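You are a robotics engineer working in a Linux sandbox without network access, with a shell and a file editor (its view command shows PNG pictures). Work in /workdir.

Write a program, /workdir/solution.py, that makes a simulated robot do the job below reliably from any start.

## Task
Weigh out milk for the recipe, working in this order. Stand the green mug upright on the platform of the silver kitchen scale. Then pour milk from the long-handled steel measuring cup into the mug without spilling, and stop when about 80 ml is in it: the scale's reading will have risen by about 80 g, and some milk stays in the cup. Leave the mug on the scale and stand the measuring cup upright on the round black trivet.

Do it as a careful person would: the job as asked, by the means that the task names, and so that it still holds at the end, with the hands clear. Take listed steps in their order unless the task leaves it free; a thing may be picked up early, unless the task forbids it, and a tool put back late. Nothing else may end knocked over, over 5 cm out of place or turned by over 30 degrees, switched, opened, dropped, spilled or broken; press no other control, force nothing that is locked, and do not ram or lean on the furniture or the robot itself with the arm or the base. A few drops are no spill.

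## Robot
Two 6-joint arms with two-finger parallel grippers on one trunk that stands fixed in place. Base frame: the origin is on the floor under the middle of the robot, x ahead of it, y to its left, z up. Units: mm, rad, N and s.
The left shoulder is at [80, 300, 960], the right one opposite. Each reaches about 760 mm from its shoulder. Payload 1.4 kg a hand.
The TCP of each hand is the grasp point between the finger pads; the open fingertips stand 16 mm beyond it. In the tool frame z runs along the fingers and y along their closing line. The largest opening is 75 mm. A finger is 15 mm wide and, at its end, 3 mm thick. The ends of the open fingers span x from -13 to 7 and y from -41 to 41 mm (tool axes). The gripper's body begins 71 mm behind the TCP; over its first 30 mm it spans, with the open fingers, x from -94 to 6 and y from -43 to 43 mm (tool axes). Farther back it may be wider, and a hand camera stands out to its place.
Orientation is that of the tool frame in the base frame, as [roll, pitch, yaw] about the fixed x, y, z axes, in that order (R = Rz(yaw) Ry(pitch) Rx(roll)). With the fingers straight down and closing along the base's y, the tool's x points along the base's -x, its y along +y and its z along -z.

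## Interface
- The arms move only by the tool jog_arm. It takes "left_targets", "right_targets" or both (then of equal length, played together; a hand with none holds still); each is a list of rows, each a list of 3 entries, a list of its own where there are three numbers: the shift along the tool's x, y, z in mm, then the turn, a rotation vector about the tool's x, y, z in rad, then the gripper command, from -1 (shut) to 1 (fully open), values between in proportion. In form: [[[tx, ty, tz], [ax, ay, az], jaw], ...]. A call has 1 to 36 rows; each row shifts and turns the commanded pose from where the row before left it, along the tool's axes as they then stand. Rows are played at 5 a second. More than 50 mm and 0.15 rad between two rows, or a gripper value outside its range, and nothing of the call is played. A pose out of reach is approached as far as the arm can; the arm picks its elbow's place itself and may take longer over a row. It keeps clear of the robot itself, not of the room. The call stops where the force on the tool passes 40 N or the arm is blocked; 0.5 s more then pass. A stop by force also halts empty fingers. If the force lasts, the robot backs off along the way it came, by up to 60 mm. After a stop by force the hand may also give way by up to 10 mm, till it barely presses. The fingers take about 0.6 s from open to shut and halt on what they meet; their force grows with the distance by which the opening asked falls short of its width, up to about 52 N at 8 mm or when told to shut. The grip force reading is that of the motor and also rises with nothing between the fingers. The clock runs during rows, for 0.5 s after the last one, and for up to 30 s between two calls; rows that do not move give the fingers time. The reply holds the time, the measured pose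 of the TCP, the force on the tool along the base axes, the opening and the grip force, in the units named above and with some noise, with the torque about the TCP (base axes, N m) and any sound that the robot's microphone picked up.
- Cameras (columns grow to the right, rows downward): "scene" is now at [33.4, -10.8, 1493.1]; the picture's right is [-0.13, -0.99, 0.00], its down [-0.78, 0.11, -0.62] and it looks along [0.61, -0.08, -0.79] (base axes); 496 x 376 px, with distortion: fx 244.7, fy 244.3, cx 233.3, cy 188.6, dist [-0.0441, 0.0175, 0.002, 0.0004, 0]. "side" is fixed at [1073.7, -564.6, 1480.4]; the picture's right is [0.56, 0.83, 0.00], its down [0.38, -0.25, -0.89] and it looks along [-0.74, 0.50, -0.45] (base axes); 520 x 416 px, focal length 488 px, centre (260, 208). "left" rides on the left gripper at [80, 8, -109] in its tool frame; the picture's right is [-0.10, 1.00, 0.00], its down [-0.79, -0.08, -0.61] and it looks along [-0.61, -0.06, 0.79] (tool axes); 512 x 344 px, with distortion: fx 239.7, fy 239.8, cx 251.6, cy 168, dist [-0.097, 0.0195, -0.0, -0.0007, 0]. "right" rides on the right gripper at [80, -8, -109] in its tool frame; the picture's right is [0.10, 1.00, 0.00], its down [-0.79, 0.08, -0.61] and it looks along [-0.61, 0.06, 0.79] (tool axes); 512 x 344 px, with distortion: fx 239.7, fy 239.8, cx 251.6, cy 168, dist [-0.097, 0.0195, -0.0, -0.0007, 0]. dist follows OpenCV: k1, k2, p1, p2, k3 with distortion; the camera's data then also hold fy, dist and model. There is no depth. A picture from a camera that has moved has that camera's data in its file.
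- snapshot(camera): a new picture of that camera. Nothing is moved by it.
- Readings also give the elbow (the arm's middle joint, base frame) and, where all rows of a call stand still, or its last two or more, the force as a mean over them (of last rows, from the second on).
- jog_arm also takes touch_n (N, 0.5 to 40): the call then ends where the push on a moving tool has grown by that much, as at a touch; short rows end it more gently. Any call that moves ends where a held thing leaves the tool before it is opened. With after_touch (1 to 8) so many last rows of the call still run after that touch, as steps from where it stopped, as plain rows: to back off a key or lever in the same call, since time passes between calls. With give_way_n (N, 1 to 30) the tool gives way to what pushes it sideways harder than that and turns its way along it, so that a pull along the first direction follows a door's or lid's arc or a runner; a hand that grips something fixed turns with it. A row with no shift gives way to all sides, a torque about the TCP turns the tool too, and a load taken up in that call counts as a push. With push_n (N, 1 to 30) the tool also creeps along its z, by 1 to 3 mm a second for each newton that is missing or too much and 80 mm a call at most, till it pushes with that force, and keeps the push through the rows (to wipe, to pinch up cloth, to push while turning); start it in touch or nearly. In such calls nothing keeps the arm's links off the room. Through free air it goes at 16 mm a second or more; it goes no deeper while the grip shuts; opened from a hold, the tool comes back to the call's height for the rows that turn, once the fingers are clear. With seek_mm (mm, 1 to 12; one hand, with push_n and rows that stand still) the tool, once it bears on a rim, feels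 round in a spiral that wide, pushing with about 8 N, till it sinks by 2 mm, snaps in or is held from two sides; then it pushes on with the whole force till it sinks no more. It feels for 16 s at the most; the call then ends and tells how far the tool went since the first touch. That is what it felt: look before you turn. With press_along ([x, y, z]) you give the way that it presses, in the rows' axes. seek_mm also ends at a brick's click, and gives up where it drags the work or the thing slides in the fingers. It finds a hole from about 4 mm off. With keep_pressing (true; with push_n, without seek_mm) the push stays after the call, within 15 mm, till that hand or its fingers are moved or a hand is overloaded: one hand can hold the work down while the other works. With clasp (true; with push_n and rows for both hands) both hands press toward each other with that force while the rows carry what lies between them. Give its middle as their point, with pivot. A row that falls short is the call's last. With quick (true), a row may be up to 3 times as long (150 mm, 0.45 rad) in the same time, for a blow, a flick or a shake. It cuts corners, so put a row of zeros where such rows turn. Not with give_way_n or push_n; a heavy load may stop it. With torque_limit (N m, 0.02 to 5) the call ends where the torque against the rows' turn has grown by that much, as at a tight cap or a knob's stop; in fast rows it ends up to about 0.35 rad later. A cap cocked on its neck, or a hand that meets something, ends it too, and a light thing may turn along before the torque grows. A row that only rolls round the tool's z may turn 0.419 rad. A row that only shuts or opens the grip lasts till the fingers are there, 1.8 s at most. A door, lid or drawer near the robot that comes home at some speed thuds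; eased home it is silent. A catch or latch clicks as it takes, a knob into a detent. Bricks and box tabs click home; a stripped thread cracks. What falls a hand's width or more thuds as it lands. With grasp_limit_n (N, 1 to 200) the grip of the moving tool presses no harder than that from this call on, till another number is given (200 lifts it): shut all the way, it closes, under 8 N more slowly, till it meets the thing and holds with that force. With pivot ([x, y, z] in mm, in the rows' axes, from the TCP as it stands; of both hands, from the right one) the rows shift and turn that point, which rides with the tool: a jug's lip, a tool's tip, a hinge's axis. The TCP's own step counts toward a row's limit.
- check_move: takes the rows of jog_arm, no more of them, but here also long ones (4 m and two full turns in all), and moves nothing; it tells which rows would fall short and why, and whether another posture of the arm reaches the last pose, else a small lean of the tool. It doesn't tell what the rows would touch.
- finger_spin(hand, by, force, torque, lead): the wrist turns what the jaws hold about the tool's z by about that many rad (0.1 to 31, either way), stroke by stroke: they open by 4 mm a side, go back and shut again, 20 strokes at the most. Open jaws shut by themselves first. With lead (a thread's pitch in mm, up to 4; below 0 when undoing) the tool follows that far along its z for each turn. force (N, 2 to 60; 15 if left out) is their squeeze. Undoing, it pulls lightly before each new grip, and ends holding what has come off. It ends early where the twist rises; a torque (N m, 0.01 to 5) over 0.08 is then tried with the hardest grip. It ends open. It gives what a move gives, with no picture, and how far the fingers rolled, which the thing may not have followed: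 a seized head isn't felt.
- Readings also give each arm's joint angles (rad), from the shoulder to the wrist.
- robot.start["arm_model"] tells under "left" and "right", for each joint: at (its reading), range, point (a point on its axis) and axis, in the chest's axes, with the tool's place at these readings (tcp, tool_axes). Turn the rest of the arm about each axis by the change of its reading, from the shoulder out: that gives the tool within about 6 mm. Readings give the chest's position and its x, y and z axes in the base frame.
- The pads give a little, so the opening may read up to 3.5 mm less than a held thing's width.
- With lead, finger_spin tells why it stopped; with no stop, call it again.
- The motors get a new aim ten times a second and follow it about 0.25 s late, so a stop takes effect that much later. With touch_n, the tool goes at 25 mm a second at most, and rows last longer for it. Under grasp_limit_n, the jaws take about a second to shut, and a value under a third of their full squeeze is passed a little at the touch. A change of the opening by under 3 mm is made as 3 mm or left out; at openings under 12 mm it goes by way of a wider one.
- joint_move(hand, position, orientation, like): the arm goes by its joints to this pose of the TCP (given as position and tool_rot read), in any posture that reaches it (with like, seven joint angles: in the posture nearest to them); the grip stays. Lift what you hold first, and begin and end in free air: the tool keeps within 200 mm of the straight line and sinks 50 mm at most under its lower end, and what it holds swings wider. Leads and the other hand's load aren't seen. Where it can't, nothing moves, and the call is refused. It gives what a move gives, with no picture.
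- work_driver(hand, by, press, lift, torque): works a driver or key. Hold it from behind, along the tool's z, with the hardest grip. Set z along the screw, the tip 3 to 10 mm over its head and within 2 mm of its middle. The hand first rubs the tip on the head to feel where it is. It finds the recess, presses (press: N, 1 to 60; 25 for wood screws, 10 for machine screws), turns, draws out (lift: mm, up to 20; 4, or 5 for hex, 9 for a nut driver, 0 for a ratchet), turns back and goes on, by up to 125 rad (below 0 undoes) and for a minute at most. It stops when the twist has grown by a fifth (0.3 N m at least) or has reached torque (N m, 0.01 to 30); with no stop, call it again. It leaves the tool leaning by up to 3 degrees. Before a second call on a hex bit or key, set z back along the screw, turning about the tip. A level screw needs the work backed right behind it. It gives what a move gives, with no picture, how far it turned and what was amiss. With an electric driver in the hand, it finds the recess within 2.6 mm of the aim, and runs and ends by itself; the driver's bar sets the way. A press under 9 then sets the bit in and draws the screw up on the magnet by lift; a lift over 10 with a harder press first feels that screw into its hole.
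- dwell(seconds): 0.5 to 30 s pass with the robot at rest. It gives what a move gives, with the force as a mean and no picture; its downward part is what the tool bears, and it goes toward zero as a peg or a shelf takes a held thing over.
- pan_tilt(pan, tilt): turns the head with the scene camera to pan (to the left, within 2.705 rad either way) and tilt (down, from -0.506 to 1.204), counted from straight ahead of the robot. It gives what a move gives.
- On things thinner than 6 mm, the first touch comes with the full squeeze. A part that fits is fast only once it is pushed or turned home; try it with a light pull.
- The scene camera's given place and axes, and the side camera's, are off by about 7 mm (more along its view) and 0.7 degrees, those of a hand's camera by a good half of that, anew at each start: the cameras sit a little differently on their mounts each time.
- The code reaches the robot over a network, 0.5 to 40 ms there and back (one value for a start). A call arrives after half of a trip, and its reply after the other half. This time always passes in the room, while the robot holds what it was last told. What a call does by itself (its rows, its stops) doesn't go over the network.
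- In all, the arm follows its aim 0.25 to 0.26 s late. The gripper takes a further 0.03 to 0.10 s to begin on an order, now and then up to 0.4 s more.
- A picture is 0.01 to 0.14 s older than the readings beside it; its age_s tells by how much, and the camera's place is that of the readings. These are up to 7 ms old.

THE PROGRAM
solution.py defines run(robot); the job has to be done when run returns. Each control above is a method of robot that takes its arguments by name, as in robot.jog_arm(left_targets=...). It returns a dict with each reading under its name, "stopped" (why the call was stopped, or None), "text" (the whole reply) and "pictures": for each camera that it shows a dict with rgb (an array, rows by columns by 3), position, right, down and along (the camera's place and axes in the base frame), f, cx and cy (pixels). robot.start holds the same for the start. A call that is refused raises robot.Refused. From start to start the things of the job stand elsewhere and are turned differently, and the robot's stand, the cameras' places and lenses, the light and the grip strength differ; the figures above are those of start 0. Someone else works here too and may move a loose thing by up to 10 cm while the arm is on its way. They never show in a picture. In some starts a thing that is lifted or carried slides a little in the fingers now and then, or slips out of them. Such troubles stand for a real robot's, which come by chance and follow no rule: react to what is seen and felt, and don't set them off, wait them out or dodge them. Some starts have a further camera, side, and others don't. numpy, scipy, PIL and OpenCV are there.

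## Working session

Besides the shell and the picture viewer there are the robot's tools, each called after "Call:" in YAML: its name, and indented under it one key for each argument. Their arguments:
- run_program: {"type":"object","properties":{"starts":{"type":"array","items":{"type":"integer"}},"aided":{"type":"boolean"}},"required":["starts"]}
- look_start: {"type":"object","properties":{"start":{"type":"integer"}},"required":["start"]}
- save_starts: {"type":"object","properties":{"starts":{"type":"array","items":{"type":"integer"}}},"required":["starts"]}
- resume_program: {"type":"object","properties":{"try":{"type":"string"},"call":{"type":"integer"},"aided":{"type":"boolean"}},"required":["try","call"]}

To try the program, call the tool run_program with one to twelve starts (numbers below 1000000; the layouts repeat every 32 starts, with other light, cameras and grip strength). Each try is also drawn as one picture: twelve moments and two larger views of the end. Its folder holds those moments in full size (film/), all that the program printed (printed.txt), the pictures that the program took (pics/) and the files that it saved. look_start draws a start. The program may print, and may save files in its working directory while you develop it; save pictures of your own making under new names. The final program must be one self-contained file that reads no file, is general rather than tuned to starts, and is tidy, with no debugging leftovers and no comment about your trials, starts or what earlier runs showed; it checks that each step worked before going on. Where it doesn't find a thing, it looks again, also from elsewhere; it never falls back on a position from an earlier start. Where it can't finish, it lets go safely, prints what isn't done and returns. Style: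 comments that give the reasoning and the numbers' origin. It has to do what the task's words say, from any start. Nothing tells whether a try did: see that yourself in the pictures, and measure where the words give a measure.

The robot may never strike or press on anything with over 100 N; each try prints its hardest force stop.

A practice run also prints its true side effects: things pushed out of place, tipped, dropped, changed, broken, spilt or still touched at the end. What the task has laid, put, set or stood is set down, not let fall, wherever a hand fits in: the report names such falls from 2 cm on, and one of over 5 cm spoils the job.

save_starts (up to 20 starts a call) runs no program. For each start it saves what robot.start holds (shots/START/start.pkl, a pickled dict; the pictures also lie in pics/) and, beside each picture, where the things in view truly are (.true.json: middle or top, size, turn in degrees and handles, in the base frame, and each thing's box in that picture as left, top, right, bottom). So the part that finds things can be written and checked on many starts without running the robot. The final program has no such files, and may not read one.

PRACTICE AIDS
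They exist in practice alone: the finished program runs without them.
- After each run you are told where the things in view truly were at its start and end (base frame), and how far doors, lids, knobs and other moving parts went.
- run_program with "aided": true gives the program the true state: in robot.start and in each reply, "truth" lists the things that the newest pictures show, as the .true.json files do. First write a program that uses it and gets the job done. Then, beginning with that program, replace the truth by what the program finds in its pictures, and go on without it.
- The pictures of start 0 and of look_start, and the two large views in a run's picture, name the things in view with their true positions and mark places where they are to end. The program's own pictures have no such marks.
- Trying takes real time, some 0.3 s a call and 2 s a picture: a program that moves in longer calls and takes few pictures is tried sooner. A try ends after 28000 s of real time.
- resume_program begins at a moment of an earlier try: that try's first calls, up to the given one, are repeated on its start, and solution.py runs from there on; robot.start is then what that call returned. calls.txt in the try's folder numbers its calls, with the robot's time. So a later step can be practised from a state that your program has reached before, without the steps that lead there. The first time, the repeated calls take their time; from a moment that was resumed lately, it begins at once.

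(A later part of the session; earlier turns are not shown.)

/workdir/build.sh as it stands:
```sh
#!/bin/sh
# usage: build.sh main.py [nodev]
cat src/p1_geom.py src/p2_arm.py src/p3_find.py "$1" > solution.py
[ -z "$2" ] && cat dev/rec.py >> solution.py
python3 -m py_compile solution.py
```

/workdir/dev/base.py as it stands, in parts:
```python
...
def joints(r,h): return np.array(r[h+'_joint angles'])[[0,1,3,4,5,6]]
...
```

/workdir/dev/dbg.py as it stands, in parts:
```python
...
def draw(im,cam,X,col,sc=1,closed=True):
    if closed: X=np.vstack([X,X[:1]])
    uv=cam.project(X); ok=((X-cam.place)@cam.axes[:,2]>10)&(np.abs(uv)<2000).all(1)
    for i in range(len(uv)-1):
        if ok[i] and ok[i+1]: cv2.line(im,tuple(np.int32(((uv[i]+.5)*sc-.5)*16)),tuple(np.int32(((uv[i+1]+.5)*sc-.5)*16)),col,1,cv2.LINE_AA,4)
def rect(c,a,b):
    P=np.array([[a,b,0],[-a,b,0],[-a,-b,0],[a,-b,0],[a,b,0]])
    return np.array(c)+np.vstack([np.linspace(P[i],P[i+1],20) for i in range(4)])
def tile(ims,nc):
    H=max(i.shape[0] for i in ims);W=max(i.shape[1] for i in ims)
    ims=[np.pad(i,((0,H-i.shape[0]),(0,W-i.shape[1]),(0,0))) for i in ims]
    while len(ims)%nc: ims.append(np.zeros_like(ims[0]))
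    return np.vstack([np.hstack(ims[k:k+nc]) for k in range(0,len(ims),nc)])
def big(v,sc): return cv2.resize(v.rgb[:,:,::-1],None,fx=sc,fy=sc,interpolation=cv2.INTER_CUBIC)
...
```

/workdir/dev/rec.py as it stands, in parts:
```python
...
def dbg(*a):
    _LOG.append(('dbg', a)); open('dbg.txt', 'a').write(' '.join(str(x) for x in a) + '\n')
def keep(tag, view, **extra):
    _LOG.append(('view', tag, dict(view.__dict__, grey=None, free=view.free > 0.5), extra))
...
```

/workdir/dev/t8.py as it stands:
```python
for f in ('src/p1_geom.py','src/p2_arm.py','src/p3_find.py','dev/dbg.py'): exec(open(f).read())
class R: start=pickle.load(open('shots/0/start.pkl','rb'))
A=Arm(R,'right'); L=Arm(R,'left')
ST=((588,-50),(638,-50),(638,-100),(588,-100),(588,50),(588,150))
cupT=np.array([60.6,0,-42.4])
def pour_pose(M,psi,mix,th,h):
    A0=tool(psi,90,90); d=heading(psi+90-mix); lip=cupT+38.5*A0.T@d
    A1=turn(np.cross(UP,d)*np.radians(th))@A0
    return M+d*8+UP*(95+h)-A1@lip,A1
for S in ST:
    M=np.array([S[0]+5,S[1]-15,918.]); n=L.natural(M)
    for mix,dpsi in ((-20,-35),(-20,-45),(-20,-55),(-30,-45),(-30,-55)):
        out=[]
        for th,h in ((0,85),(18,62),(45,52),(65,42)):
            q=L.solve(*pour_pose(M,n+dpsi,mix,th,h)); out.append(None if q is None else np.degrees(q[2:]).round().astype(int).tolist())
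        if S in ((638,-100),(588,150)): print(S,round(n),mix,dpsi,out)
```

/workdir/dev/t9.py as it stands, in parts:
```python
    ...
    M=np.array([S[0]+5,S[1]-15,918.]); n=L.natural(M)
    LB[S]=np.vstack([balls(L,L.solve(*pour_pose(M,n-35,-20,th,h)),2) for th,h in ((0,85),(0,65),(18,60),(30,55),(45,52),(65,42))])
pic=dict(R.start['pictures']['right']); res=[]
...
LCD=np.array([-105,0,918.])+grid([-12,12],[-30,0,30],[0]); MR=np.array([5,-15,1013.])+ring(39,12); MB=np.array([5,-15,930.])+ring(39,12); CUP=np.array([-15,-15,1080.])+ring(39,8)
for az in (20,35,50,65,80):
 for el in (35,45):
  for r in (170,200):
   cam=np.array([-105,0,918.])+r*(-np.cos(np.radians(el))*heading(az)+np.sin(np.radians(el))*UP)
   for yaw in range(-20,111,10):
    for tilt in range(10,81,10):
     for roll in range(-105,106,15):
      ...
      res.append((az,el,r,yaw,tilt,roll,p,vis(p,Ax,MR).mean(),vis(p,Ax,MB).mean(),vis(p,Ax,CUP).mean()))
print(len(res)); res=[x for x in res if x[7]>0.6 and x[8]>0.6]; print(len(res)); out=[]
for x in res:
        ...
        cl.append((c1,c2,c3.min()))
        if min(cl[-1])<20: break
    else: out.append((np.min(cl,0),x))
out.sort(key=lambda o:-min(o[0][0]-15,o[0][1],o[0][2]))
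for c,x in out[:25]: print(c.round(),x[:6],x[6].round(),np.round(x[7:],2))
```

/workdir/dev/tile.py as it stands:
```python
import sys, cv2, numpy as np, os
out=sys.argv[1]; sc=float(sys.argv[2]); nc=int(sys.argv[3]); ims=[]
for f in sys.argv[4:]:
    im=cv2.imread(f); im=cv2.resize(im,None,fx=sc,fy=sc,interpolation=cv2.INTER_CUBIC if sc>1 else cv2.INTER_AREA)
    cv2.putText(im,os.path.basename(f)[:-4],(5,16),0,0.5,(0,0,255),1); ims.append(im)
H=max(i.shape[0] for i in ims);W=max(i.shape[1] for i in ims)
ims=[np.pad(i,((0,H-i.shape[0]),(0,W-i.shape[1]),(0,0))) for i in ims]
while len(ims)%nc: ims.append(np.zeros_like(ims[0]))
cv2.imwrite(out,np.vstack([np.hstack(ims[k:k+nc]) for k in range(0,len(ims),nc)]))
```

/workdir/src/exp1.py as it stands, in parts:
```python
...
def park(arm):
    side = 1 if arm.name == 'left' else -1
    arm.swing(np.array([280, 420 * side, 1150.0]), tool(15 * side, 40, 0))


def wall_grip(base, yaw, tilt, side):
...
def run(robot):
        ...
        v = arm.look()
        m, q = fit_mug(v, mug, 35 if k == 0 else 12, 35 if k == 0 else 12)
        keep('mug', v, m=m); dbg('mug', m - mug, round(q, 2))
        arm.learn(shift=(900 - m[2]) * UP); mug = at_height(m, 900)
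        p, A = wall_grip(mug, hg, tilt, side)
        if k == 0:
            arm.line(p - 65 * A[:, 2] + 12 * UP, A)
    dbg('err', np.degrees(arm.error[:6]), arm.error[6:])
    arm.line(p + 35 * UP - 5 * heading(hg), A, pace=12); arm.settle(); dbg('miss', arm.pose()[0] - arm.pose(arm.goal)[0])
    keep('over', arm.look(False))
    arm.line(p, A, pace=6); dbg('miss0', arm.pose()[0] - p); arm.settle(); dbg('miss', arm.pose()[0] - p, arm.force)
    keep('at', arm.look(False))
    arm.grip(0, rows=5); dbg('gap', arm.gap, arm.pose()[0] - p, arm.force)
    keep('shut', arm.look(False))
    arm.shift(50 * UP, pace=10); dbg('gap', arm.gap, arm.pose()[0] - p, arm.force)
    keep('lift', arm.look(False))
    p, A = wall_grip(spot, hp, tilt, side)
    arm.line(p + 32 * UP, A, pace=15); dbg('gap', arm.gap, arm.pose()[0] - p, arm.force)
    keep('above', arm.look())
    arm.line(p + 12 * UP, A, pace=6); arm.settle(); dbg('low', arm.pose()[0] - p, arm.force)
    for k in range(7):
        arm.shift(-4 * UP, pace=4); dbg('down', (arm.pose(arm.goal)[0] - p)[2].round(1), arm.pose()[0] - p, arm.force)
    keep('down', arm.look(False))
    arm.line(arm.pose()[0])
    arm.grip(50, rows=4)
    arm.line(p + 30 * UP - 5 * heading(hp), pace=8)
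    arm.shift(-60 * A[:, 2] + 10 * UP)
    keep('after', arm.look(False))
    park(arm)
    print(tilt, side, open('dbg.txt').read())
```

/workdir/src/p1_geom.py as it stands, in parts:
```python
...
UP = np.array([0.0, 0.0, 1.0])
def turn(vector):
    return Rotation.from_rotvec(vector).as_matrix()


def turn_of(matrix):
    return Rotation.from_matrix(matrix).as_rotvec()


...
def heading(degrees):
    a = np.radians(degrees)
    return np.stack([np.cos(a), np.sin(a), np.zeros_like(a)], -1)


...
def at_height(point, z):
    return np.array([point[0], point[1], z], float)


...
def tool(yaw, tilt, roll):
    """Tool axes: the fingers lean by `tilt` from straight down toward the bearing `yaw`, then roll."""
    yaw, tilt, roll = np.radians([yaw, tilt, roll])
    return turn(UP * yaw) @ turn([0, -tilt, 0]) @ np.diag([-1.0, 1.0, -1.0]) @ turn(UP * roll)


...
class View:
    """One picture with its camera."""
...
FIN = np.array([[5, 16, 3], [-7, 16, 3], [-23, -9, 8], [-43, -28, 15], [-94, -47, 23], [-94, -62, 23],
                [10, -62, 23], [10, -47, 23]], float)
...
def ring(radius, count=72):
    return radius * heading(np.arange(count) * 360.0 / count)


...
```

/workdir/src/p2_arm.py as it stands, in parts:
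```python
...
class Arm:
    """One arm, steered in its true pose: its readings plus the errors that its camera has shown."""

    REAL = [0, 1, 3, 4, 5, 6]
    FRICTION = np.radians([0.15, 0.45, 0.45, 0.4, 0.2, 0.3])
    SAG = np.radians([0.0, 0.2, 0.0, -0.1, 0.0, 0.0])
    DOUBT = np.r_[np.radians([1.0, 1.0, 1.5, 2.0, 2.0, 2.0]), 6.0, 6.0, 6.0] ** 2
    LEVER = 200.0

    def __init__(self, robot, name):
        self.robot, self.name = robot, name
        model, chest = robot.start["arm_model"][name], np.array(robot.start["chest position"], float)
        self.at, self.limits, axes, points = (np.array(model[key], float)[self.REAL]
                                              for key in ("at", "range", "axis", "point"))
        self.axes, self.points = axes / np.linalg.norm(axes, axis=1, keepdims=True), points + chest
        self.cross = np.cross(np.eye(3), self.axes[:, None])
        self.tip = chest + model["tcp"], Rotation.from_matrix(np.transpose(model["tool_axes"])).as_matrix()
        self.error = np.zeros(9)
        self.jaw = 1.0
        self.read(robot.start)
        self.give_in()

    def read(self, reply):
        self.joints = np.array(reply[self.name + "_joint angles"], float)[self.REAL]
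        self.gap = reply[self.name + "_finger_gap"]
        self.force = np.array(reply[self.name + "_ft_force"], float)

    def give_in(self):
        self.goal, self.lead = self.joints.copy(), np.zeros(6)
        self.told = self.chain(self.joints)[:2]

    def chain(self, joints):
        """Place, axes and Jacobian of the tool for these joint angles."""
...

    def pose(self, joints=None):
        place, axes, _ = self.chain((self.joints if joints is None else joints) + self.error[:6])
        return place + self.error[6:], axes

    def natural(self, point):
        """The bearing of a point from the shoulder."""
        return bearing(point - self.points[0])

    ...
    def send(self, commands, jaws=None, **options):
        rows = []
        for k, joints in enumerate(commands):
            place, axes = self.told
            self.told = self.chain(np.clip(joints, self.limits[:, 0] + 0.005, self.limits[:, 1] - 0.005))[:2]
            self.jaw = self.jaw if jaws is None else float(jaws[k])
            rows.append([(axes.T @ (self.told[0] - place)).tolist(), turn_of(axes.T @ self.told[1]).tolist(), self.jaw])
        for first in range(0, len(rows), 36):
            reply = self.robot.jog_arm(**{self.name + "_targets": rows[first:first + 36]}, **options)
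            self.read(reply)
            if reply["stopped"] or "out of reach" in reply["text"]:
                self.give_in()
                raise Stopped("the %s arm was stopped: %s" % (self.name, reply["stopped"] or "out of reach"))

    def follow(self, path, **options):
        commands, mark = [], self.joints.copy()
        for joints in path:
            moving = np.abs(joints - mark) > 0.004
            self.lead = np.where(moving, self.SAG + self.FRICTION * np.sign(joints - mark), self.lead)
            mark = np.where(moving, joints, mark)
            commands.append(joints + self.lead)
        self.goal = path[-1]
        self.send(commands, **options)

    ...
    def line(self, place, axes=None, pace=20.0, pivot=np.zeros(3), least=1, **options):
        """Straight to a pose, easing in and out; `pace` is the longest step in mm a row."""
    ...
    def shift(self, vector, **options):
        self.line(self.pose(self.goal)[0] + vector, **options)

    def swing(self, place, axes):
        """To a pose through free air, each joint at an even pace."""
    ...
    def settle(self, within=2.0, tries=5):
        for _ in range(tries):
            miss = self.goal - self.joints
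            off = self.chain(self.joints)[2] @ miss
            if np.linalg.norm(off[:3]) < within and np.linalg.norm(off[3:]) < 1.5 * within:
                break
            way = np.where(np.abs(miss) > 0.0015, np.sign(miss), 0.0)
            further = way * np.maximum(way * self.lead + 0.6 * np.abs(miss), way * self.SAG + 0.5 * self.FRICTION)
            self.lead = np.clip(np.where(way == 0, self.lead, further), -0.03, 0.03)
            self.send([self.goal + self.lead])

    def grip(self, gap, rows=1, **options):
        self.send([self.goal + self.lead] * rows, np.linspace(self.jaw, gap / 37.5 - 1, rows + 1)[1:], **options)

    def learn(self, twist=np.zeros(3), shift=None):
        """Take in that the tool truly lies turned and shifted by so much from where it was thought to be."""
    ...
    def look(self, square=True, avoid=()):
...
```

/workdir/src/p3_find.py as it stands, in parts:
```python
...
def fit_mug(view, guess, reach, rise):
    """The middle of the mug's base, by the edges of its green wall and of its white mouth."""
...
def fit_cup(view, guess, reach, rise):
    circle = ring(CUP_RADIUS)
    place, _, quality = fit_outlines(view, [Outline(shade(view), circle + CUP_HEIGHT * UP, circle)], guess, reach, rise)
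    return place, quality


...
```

```bash
cd /workdir && sed -i 's/        if min(cl\[-1\])<20: break/        if min(cl[-1])<-20: break/; s/out\[:25\]/out[:16]/' dev/t9.py && python3 dev/t9.py && sed -i 's/x\[7\]>0.6 and x\[8\]>0.6/x[8]>0.4 and x[2]==200/' dev/t9.py && python3 dev/t9.py
```

```text
4317
762
[-4. 14.  5.] (35, 45, 170, 0, 80, -105) [-101.    6.  991.] [0.75 1.   0.62]
[-6.  9. 47.] (20, 35, 200, -10, 80, -105) [-145.    0.  986.] [1.   1.   0.75]
[-9. 29. 13.] (50, 35, 170, 10, 70, -90) [-110.  -11.  971.] [0.83 0.83 0.8 ]
[-9. 14. -2.] (50, 45, 170, 10, 80, -105) [-94.  -0. 991.] [0.67 1.   0.5 ]
[-9. 21. 52.] (20, 35, 200, 40, 60, 105) [-141.  -60.  967.] [1. 1. 1.]
[-11.  33.  15.] (35, 35, 170, 0, 80, -90) [-113.    0.  989.] [0.92 1.   0.88]
[-12.  33.   6.] (50, 35, 170, 10, 80, -90) [-104.   -9.  989.] [0.83 0.9  0.75]
[-13.  26.  25.] (50, 45, 200, 70, 40, 105) [-101.  -79.  968.] [1.   0.68 0.38]
[-15.  24.  35.] (20, 35, 200, 40, 80, 105) [-127.  -49. 1001.] [0.92 0.65 1.  ]
[-16.  24.  24.] (35, 35, 200, 50, 80, 105) [-111.  -64. 1001.] [0.76 0.67 1.  ]
[-17.  16.  65.] (20, 45, 200, 50, 30, 105) [-149.  -66.  959.] [1. 1. 0.]
[-18.  29.  22.] (35, 35, 170, 0, 70, -90) [-119.    0.  971.] [0.92 1.   0.94]
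[-19.  33.  -6.] (65, 35, 170, 20, 80, -90) [-92. -15. 989.] [0.75 0.75 0.75]
[-19.  47.  29.] (50, 35, 200, 10, 70, -90) [-126.  -29.  988.] [1. 1. 1.]
4317
1807
[-0.  7. 72.] (20, 35, 200, 0, 70, -105) [-166.   19.  969.] [0.33 0.67 0.25]
[-1.  9. 74.] (35, 35, 200, 20, 80, -105) [-169.   12.  986.] [0.   0.42 0.  ]
[-4.  9. 54.] (35, 35, 200, 10, 80, -105) [-151.   -2.  986.] [0.5  0.75 0.38]
[-5. 24. -7.] (65, 35, 200, 80, 80, 105) [ -78.  -59. 1001.] [0.33 0.42 1.  ]
[-6.  9. 47.] (20, 35, 200, -10, 80, -105) [-145.    0.  986.] [1.   1.   0.75]
[-6.  9. 62.] (20, 35, 200, 0, 80, -105) [-157.   19.  986.] [0.5  0.83 0.38]
[-9. 21. 52.] (20, 35, 200, 40, 60, 105) [-141.  -60.  967.] [1. 1. 1.]
[-9. 24. 12.] (50, 35, 200, 70, 80, 105) [-100.  -54. 1001.] [0.33 0.4  1.  ]
[-12.  34.  68.] (35, 35, 200, 10, 60, -90) [-164.    1.  971.] [0.5  0.5  0.38]
[-12.  40.  14.] (50, 45, 200, 70, 50, 105) [-96. -65. 979.] [1.   0.42 1.  ]
[-13.  26.  25.] (50, 45, 200, 70, 40, 105) [-101.  -79.  968.] [1.   0.68 0.38]
[-13.  21.  42.] (20, 35, 200, 40, 70, 105) [-133.  -54.  983.] [1.  0.5 1. ]
[-15.  24.  35.] (20, 35, 200, 40, 80, 105) [-127.  -49. 1001.] [0.92 0.65 1.  ]
[-15.  17.  82.] (35, 35, 200, 10, 50, -90) [-176.   -2.  957.] [0.5 0.5 0. ]
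[-16.  24.  24.] (35, 35, 200, 50, 80, 105) [-111.  -64. 1001.] [0.76 0.67 1.  ]
[-16.  48.  30.] (20, 45, 200, 40, 60, 105) [-120.  -53.  994.] [1.   0.58 1.  ]
```

```bash
cd /workdir && python3 - <<'E'
s=open('dev/t9.py').read()
s=s.replace("for az in (20,35,50,65,80):","for az in (5,20,35,50,65,80,95):").replace("for el in (35,45):","for el in (25,32,40):").replace("for r in (170,200):","for r in (200,230,260):")
s=s.replace("x[8]>0.4 and x[2]==200","x[8]>-1").replace("((0,85),(0,65),(18,60)","((0,90),(10,72),(18,62)").replace("<-20: break","<15: break").replace("range(10,81,10)","range(10,91,10)")
s=s[:s.index("out.sort")]+'''
out.sort(key=lambda o:-min(o[0][0]-10,o[0][1],o[0][2]))
for r in (200,230,260):
  for el in (25,32,40):
    for c,x in [o for o in out if o[1][1]==el and o[1][2]==r][:2]+[o for o in out if o[1][1]==el and o[1][2]==r and o[1][7]>.6 and o[1][8]>.6][:1]: print(c.round(),x[:6],x[6].round(),np.round(x[7:],2))
'''
open('dev/t9.py','w').write(s)
E
time python3 dev/t9.py
```

```text
17407
17407
[39. 26. 80.] (65, 25, 200, 50, 90, -90) [-173.  -29.  995.] [0. 0. 0.]
[32. 26. 87.] (80, 25, 200, 70, 90, -90) [-174.  -49.  995.] [0. 0. 0.]
[18. 20. 59.] (20, 25, 200, -10, 80, -90) [-157.   -2.  976.] [1. 1. 1.]
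[21. 20. 50.] (5, 32, 200, 20, 90, 105) [-144.  -52. 1011.] [1. 1. 1.]
[21. 38. 81.] (65, 32, 200, 50, 70, -90) [-174.  -26.  979.] [0. 0. 0.]
[21. 20. 50.] (5, 32, 200, 20, 90, 105) [-144.  -52. 1011.] [1. 1. 1.]
[20. 21. 77.] (50, 40, 200, 30, 60, -105) [-172.  -12.  967.] [0. 0. 0.]
[ 20.  27. 102.] (50, 40, 200, 50, 90, -105) [-191.   14. 1018.] [0. 0. 0.]
[46. 33. 95.] (65, 25, 230, 50, 80, -90) [-186.  -56.  988.] [0. 0. 0.]
[40. 29. 78.] (65, 25, 230, 40, 70, -90) [-168.  -64.  970.] [0.28 0.33 0.38]
[23. 33. 52.] (65, 25, 230, 30, 80, -90) [-141.  -67.  988.] [0.67 0.75 0.75]
[35. 28. 35.] (65, 32, 230, 80, 60, 105) [ -94. -104.  974.] [1.   0.42 1.  ]
[34. 54. 93.] (65, 32, 230, 50, 70, -90) [-185.  -49.  995.] [0. 0. 0.]
[28. 21. 96.] (20, 32, 230, 40, 50, 105) [-180.  -79.  960.] [1.  1.  0.5]
[ 21.  35. 106.] (50, 40, 230, 30, 50, -105) [-199.  -37.  974.] [0. 0. 0.]
[16. 42. 94.] (50, 40, 230, 40, 80, -105) [-188.  -12. 1019.] [0. 0. 0.]
[ 62.  42. 118.] (65, 25, 260, 50, 70, -90) [-202.  -86.  983.] [0. 0. 0.]
[49. 42. 96.] (65, 25, 260, 40, 70, -90) [-180.  -88.  983.] [0.33 0.33 0.38]
[ 38.  43. 114.] (20, 25, 260, 40, 60, 90) [-200.  -79.  980.] [1.   0.75 1.  ]
[ 42.  36. 122.] (20, 32, 260, 40, 50, 105) [-204.  -88.  976.] [1. 1. 1.]
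[ 52.  31. 124.] (50, 32, 260, 30, 60, -105) [-215.  -64.  977.] [0. 0. 0.]
[ 42.  36. 122.] (20, 32, 260, 40, 50, 105) [-204.  -88.  976.] [1. 1. 1.]
[ 24.  54. 123.] (50, 40, 260, 30, 50, -105) [-214.  -55.  993.] [0. 0. 0.]
[ 24.  34. 143.] (20, 40, 260, 30, 10, 90) [-229. -124.  979.] [0.   0.67 0.  ]
[ 18.  52. 116.] (20, 40, 260, 40, 40, 105) [-195.  -90.  993.] [1.  1.  0.5]
real	1m27.991s
user	1m27.226s
sys	0m0.116s
```

```bash
cd /workdir && python3 - <<'E'
s=open('src/p2_arm.py').read()
s=s.replace('''    SAG = np.radians([0.0, 0.2, 0.0, -0.1, 0.0, 0.0])
''','''    SAG = np.radians([0.0, 0.1, 0.0, -0.1, 0.0, 0.0])
    STIFFNESS = 1000 * np.array([80.0, 80.0, 80.0, 40.0, 10.0, 10.0])
''')
s=s.replace('''        self.jaw = 1.0
''','''        self.jaw = 1.0
        self.load = 0.0, np.zeros(3)
''')
s=s.replace('''        self.goal, self.lead = self.joints.copy(), np.zeros(6)
''','''        self.goal, self.lead = self.joints.copy(), -self.bend(self.joints)
''')
s=s.replace('''    def pose(self, joints=None):''','''    def bend(self, joints):
        """How far beyond these joint angles the springy joints have to be told to go, to bear the load."""
        weight, centre = self.load
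        _, axes, jacobian = self.chain(joints)
        wrench = np.r_[weight * UP, np.cross(axes @ centre, weight * UP) / self.LEVER]
        return self.SAG + wrench @ jacobian / self.STIFFNESS

    def pose(self, joints=None):''')
s=s.replace("self.told = self.chain(np.clip(joints, self.limits[:, 0] + 0.005, self.limits[:, 1] - 0.005))[:2]",
"self.told = self.chain(np.clip(joints + self.bend(joints), *(self.limits + [0.005, -0.005]).T))[:2]")
s=s.replace("self.SAG + self.FRICTION * np.sign","self.FRICTION * np.sign").replace("way * self.SAG + 0.5 * self.FRICTION","0.5 * self.FRICTION")
open('src/p2_arm.py','w').write(s)
s=open('src/exp1.py').read()
s=s[:s.index("    arm.line(p + 35 * UP - 5")]
s+='''    arm.line(p + 35 * UP - 5 * heading(hg), A, pace=12); arm.settle()
    arm.line(p, A, pace=6); arm.settle(); dbg('miss', arm.pose()[0] - p, arm.force)
    arm.grip(0, rows=5); dbg('gap', arm.gap, arm.pose()[0] - p, arm.force)
    arm.load = 3.0, A.T @ (mug + 50 * UP - p)
    arm.shift(45 * UP, pace=10); dbg('gap', arm.gap, arm.pose()[0] - p, arm.force)
    p, A = wall_grip(spot, hp, tilt, side)
    arm.line(p + 27 * UP, A, pace=15); dbg('gap', arm.gap, arm.pose()[0] - p, arm.force)
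    arm.settle(3)
    arm.line(p - 2 * UP, A, pace=5); dbg('low', arm.pose()[0] - p, arm.force)
    arm.load = 0.0, np.zeros(3)
    arm.shift(-4 * UP, pace=4); dbg('down', arm.pose()[0] - p, arm.force)
    arm.line(arm.pose()[0])
    arm.grip(50, rows=4)
    arm.line(p + 35 * UP - 5 * heading(hp), pace=8)
    arm.shift(-60 * A[:, 2] + 10 * UP)
    v = arm.look(); m, q = fit_mug(v, spot, 20, 15); keep('mug', v, m=m); dbg('mug after', m - spot, round(q, 2))
    arm.shift(-60 * heading(hp))
    arm.grip(0)
    RP = (S + [-180, -79, 44], tool(40, 50, 105)) if robot.start['truth'] and myaw < 0 else (S + [-94, -104, 56], tool(80, 60, 105))
    arm.swing(RP[0] + [-20, -30, 70], RP[1]); keep('scale', arm.look())
    arm.line(*RP); arm.settle(3); keep('lcd', arm.look())

    # left hand
    arm = L; arm.grip(26); psi = -35; M = spot
    A = tool(psi, 70, 90)
    arm.swing(M + 175 * UP - 75 * heading(psi) - 10 * A[:, 0], A)
    v = arm.look(); m, q = fit_mug(v, M, 35, 35); keep('mug', v, m=m); dbg('mug L', m - M, round(q, 2))
    arm.learn(shift=(918 - m[2]) * UP); M = at_height(m, 918)
    f, left = heading(psi), heading(psi + 90)
    for back, up, pitch, lf, r in ((70, 85, 30, 20, 30), (60, 45, 20, 10, 12), (48, 14, 9, 0, 8)):
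        G = cup + [0, -74, 50]
        arm.line(G - back * f + up * UP + lf * left, tool(psi, 90 - pitch, 90)); arm.settle(3)
        v = arm.look(avoid=[trivet + ring(95)]); c, q = fit_cup(v, cup, r, r); keep('cup', v, c=c); dbg('cup', c - cup, round(q, 2))
        if up > 20:
            arm.learn(shift=(900 - c[2]) * UP); cup = at_height(c, 900)
    dbg('err', np.degrees(arm.error[:6]), arm.error[6:])
    G = cup + [0, -74, 50]; A0 = tool(psi, 90, 90); A = turn(-f * np.radians(-3)) @ tool(psi, 82, 90)
    arm.line(G - 48 * f + 5 * UP, A, pace=6); arm.settle(1.5); dbg('miss', arm.pose()[0] - arm.pose(arm.goal)[0])
    arm.line(G + 5 * UP, A, pace=6); dbg('miss0', arm.pose()[0] - G); arm.settle(1.5); dbg('miss', arm.pose()[0] - G, arm.force)
    keep('at', arm.look(False))
    if 'side' in robot.start['pictures']: robot.snapshot(camera='side')
    arm.grip(12, rows=4)
    arm.load = 1.0, A0.T @ (cup + 25 * UP - G)
    n = 8
    arm.line(G + 12 * UP, A0, least=n, pace=6, jaws=np.linspace(arm.jaw, -1, n)); dbg('gap', arm.gap, arm.pose()[0] - G, arm.force)
    keep('shut', arm.look(False))
    arm.load = 2.8, arm.load[1]
    arm.line(G + 60 * UP, A0, pace=8); dbg('lift', arm.gap, arm.pose()[0] - G, np.degrees(turn_of(arm.pose()[1] @ A0.T)))
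    keep('lift', arm.look())
    cupT = A0.T @ (cup + 51 * UP - G)
    def pour_pose(th, h):
        ps = arm.natural(M) - 35; B = tool(ps, 90, 90); d = heading(ps + 110); lip = cupT + 38.5 * B.T @ d
        B = turn(np.cross(UP, d) * np.radians(th)) @ B
        return M + 8 * d + UP * (95 + h) - B @ lip, B, lip
    p, A, lip = pour_pose(0, 90)
    arm.line(at_height(G, p[2]), A0, pace=12)
    arm.line(p, A, pace=12); arm.settle(3)
    keep('over', arm.look()); keep('R', R.look(False)); robot.snapshot(camera='scene')
    for th in range(6, 49, 3):
        p, A, lip = pour_pose(th, np.interp(th, [0, 10, 18, 45], [90, 72, 62, 52]))
        arm.line(p, A, pace=6, pivot=lip)
        pp, AA = arm.pose()
        dbg('pour', th, np.degrees(np.arccos(AA[2, 1])).round(1), pp + AA @ lip - M, robot.last['clock'])
        keep('lcd', R.look(False), th=th)
        if th in (24, 36):
            robot.snapshot(camera='scene'); robot.snapshot(camera='left')
    p, A, lip = pour_pose(10, 75); arm.line(p, A, pace=12, pivot=lip)
    p, A, lip = pour_pose(0, 90); arm.line(p, A, pace=12, pivot=lip)
    keep('lcd', R.look(False), th=0)
    arm.load = 1.9, arm.load[1]
    A = tool(arm.natural(trivet) - 10, 90, 90); p = trivet + 51 * UP - A @ cupT
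    arm.line(at_height(p, arm.pose()[0][2]), A, pace=15)
    arm.line(p + 30 * UP, A, pace=12); keep('trivet', arm.look(avoid=[trivet + ring(95)])); arm.line(p + 15 * UP, A); arm.settle(3)
    for k in range(6):
        arm.shift(-5 * UP, pace=4); dbg('down', (arm.pose(arm.goal)[0] - p)[2].round(1), arm.pose()[0] - p, arm.force)
    arm.load = 0.0, np.zeros(3)
    arm.line(arm.pose()[0]); arm.grip(26, rows=5); keep('open', arm.look(False))
    arm.shift(-55 * A[:, 2] - 8 * A[:, 0], pace=8); arm.shift(120 * UP)
    park(L); R.shift([-30, -40, 100]); park(R)
    print(tilt, side, open('dbg.txt').read())
'''
open('src/exp2.py','w').write(s)
E
./build.sh src/exp2.py
```

```text
(no output)
```

Call:
run_program:
  starts: [0]
  aided: true

```text
start 0: the program crashed; ended at 79 s after 52 calls; force stops 0; side effects: cup is still touched; mug is still touched; picture: runs/008_start0/film.png
truly, at the start (base frame, mm): mug middle [422.0, -239.0, 947.0], turned -71.0 degrees; kitchen scale pan top [588.0, -50.0, 918.0], turned -90.0 degrees; measuring cup middle [659.0, 73.0, 926.0], turned -90.0 degrees; trivet top [430.0, 196.0, 918.0], turned 146.0 degrees; trivet middle [430.0, 196.0, 909.0], turned 146.0 degrees; crumb tub middle [722.0, 375.0, 926.0], turned -73.0 degrees; kitchen scale tare button middle [484.0, -105.0, 919.0], slid to -0.0 (shut 0.0, open 2.0)
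truly, at the end (base frame, mm): mug middle [417.0, -299.0, 951.0], turned -80.0 degrees; kitchen scale pan top [588.0, -50.0, 918.0], turned -90.0 degrees; measuring cup middle [674.0, 68.0, 929.0], turned -75.0 degrees; trivet top [430.0, 196.0, 918.0], turned 146.0 degrees; kitchen scale tare button middle [484.0, -105.0, 919.0], slid to -0.0 (shut 0.0, open 2.0); kitchen scale middle [570.0, -50.0, 909.0], turned -90.0 degrees; herb jar middle [834.0, 243.0, 967.0], turned 11.0 degrees; top right drawer unit drawer middle [559.0, -200.0, 781.0], slid to 0.0 (shut 0.0, open 475.0); herb jar lid middle [834.0, 243.0, 1028.0], turned 11.0 degrees; trivet middle [430.0, 196.0, 909.0], turned 146.0 degrees; jar of pasta sauce middle [970.0, -40.0, 979.0], turned -80.0 degrees; crumb tub middle [722.0, 375.0, 926.0], turned -73.0 degrees; lid middle [970.0, -40.0, 1054.0], turned -80.0 degrees; breadcrumb canister middle [1000.0, 70.0, 960.0], turned -100.0 degrees; breadcrumb canister lid middle [1000.0, 70.0, 1019.0], turned -100.0 degrees; grated topping canister middle [927.0, 279.0, 956.0], turned -70.0 degrees
truly, parts that move: kitchen scale tare button slides from 0 (shut) to 2 (open) mm: -0 at the start, -0 to -0 on the way, -0 at the end; top right drawer unit drawer slides from 0 (shut) to 475 (open) mm: 0 at the start, 0 to 0 on the way, 0 at the end; second right drawer unit drawer slides from 0 (shut) to 475 (open) mm: 0 at the start, 0 to 0 on the way, 0 at the end
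Traceback (most recent call last):
  File "solution.py", line 630, in run
    try: _run(_Rec(robot))
         ~~~~^^^^^^^^^^^^^
  File "solution.py", line 574, in run
    arm.line(G + 12 * UP, A0, least=n, pace=6, jaws=np.linspace(arm.jaw, -1, n)); dbg('gap', arm.gap, arm.pose()[0] - G, arm.force)
    ~~~~~~~~^^^^^^^^^^^^^^^^^^^^^^^^^^^^^^^^^^^^^^^^^^^^^^^^^^^^^^^^^^^^^^^^^^^^
  File "solution.py", line 362, in line
    self.trace(poses, **options)
    ~~~~~~~~~~^^^^^^^^^^^^^^^^^^
  File "solution.py", line 350, in trace
    self.follow(path[1:], **options)
    ~~~~~~~~~~~^^^^^^^^^^^^^^^^^^^^^
  File "solution.py", line 342, in follow
    self.send(commands, **options)
    ~~~~~~~~~^^^^^^^^^^^^^^^^^^^^^
  File "solution.py", line 325, in send
    self.jaw = self.jaw if jaws is None else float(jaws[k])
                                                   ~~~~^^^
IndexError: index 8 is out of bounds for axis 0 with size 8
```

```bash
cd /workdir && cat runs/008_start0/dbg.txt; cat runs/008_start0/calls.txt | cut -c1-150 | sed -n 5,30p; python3 dev/tile.py dev/a.png 0.8 4 $(ls runs/008_start0/pics/*.png | tail -12)
```

```text
square right (array([ 3.9,  2.4, -2. ]), np.float64(0.13), 208)
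mug [-1.4 12.1 -0.1] 0.89
square right (array([-0.3, -0.5,  0.2]), np.float64(0.22), 205)
mug [-8.6  4.3  8.6] 0.06
err [-0.3  0.2  1.1 -0.3 -3.   2.8] [-0.7 -0.4 -4.8]
miss [0.4 0.5 0.1] [-0.4  0.3  1.6]
gap 0.0 [-0.1  0.4 -0.7] [-0.4 -0.2  1.1]
gap 0.0 [ 4.2  0.1 55.8] [-0.1  0.6 -2.2]
gap 0.0 [ 2.9 -1.6 48.1] [-5.8 -3.5 -2.6]
low [ 4.3  1.1 13.1] [7.1 3.6 2. ]
down [ 1.   1.2 -7.5] [-5.7 -3.1 -1.1]
square right (array([-0.3, -0.8, -0.3]), np.float64(0.3), 191)
mug after [  6. -24.  18.] 0.1
square right (array([0.5, 1.6, 0.1]), np.float64(0.13), 241)
square right (array([-0.1, -1.5,  0.6]), np.float64(0.16), 182)
square left (array([-2.4, -0.1,  0.8]), np.float64(0.14), 124)
mug L [ 45.5 -28.1 -13.5] 0.02
square left (array([0.1, 0.1, 0.1]), np.float64(0.15), 146)
cup [ 6.4  6.3 25.8] 0.89
square left (array([-0.1, -0. , -0.1]), np.float64(0.14), 129)
cup [-0.5 -0.4 -1.4] 0.77
square left (array([-0.1, -0. , -0. ]), np.float64(0.16), 133)
cup [-4.9 -7.  -3.8] 0.37
err [-0.2  0.3  0.2 -2.  -0.1  1.9] [-1.1 -0.5 -4.6]
miss [0.7 0.4 0.6]
miss0 [0.6 0.7 7.4]
miss [-0.2 -0.2  4.9] [ 0.  -0.2  1.7]
5 9.4 s snapshot
6 12.3 s jog_arm
7 12.3 s snapshot
8 14.3 s jog_arm
9 16.9 s jog_arm
10 18.4 s jog_arm
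11 20.6 s jog_arm
12 25.9 s jog_arm
13 26.7 s jog_arm
14 27.5 s jog_arm
15 28.2 s jog_arm
16 29.0 s jog_arm
17 29.8 s jog_arm
18 32.3 s jog_arm
19 33.2 s jog_arm
20 34.1 s jog_arm
21 36.2 s jog_arm
22 38.6 s jog_arm
23 40.3 s jog_arm
24 40.3 s snapshot
25 42.3 s jog_arm
26 43.4 s jog_arm
27 48.8 s jog_arm
28 48.8 s snapshot
29 50.8 s jog_arm
30 51.7 s jog_arm
```

View /workdir/dev/a.png

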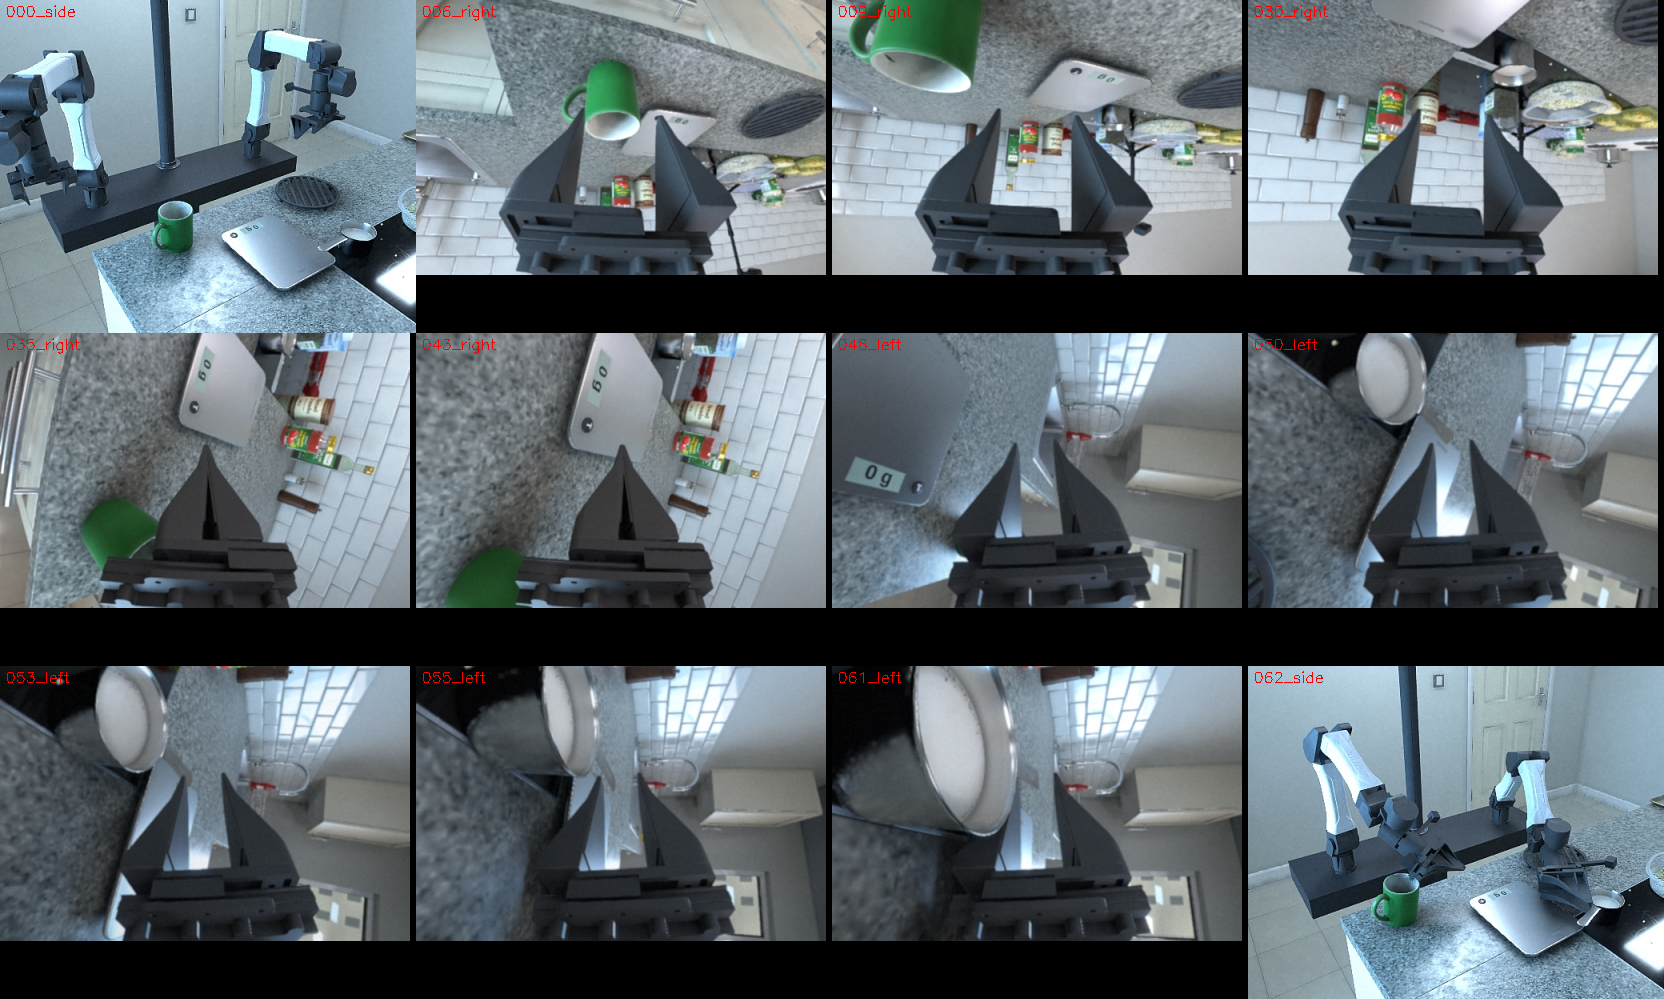

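```bash
cd /workdir && cat > dev/lib.py <<'E'
for f in ('src/p1_geom.py','src/p2_arm.py','src/p3_find.py','dev/dbg.py'): exec(open('/workdir/'+f).read())
def dbg(*a): pass
def views(run,tag=None):
    out=[]
    for e in pickle.load(open(f'/workdir/runs/{run}/log.pkl','rb')):
        if e[0]=='view' and (tag is None or e[1] in tag.split()):
            v=View.__new__(View); v.__dict__.update(e[2]); v.free=np.float32(v.free); v.grey=cv2.cvtColor(v.rgb,cv2.COLOR_RGB2GRAY).astype(np.float32); v.tag=e[1]; v.x=e[3]; out.append(v)
    return out
def cam_axes(name):
    s=1 if name=='left' else -1
    return Rotation.from_matrix(np.array([[-.1*s,1,0],[-.79,-.08*s,-.61],[-.61,-.06*s,.79]]).T).as_matrix(),np.array([80,8*s,-109.])
def tool_of(v,name):
    a,p=cam_axes(name); R=v.axes@a.T; return v.place-R@p,R
E
cat > dev/t10.py <<'E'
exec(open('dev/lib.py').read())
V=views('008_start0','cup at'); ims=[]
c=at_height(V[1].x['c'],900)
for v in V:
    im=big(v,2.6); p,R=tool_of(v,'left'); print(p-c,v.place-c)
    draw(im,v,c+ring(38.5)+51*UP,(0,0,255),2.6)
    draw(im,v,rect(c+[0,-82,50],8,44),(0,255,0),2.6)
    for s in (-1,1): draw(im,v,p+np.c_[FIN[:,0],np.full(8,s*13),FIN[:,1]]@R.T,(255,0,0),2.6)
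    ims.append(im[:640,200:1000])
cv2.imwrite('dev/a.png',tile(ims,2))
E
python3 dev/t10.py
```

```text
[-52.37 -22.79 135.78] [-80.69  94.67 196.99]
[-42.56 -29.97  97.29] [-78.49  92.83 141.7 ]
[-39.02 -45.66  66.02] [-80.27  81.01  90.53]
[  0.33 -73.14  54.25] [-41.95  52.56  81.78]
```

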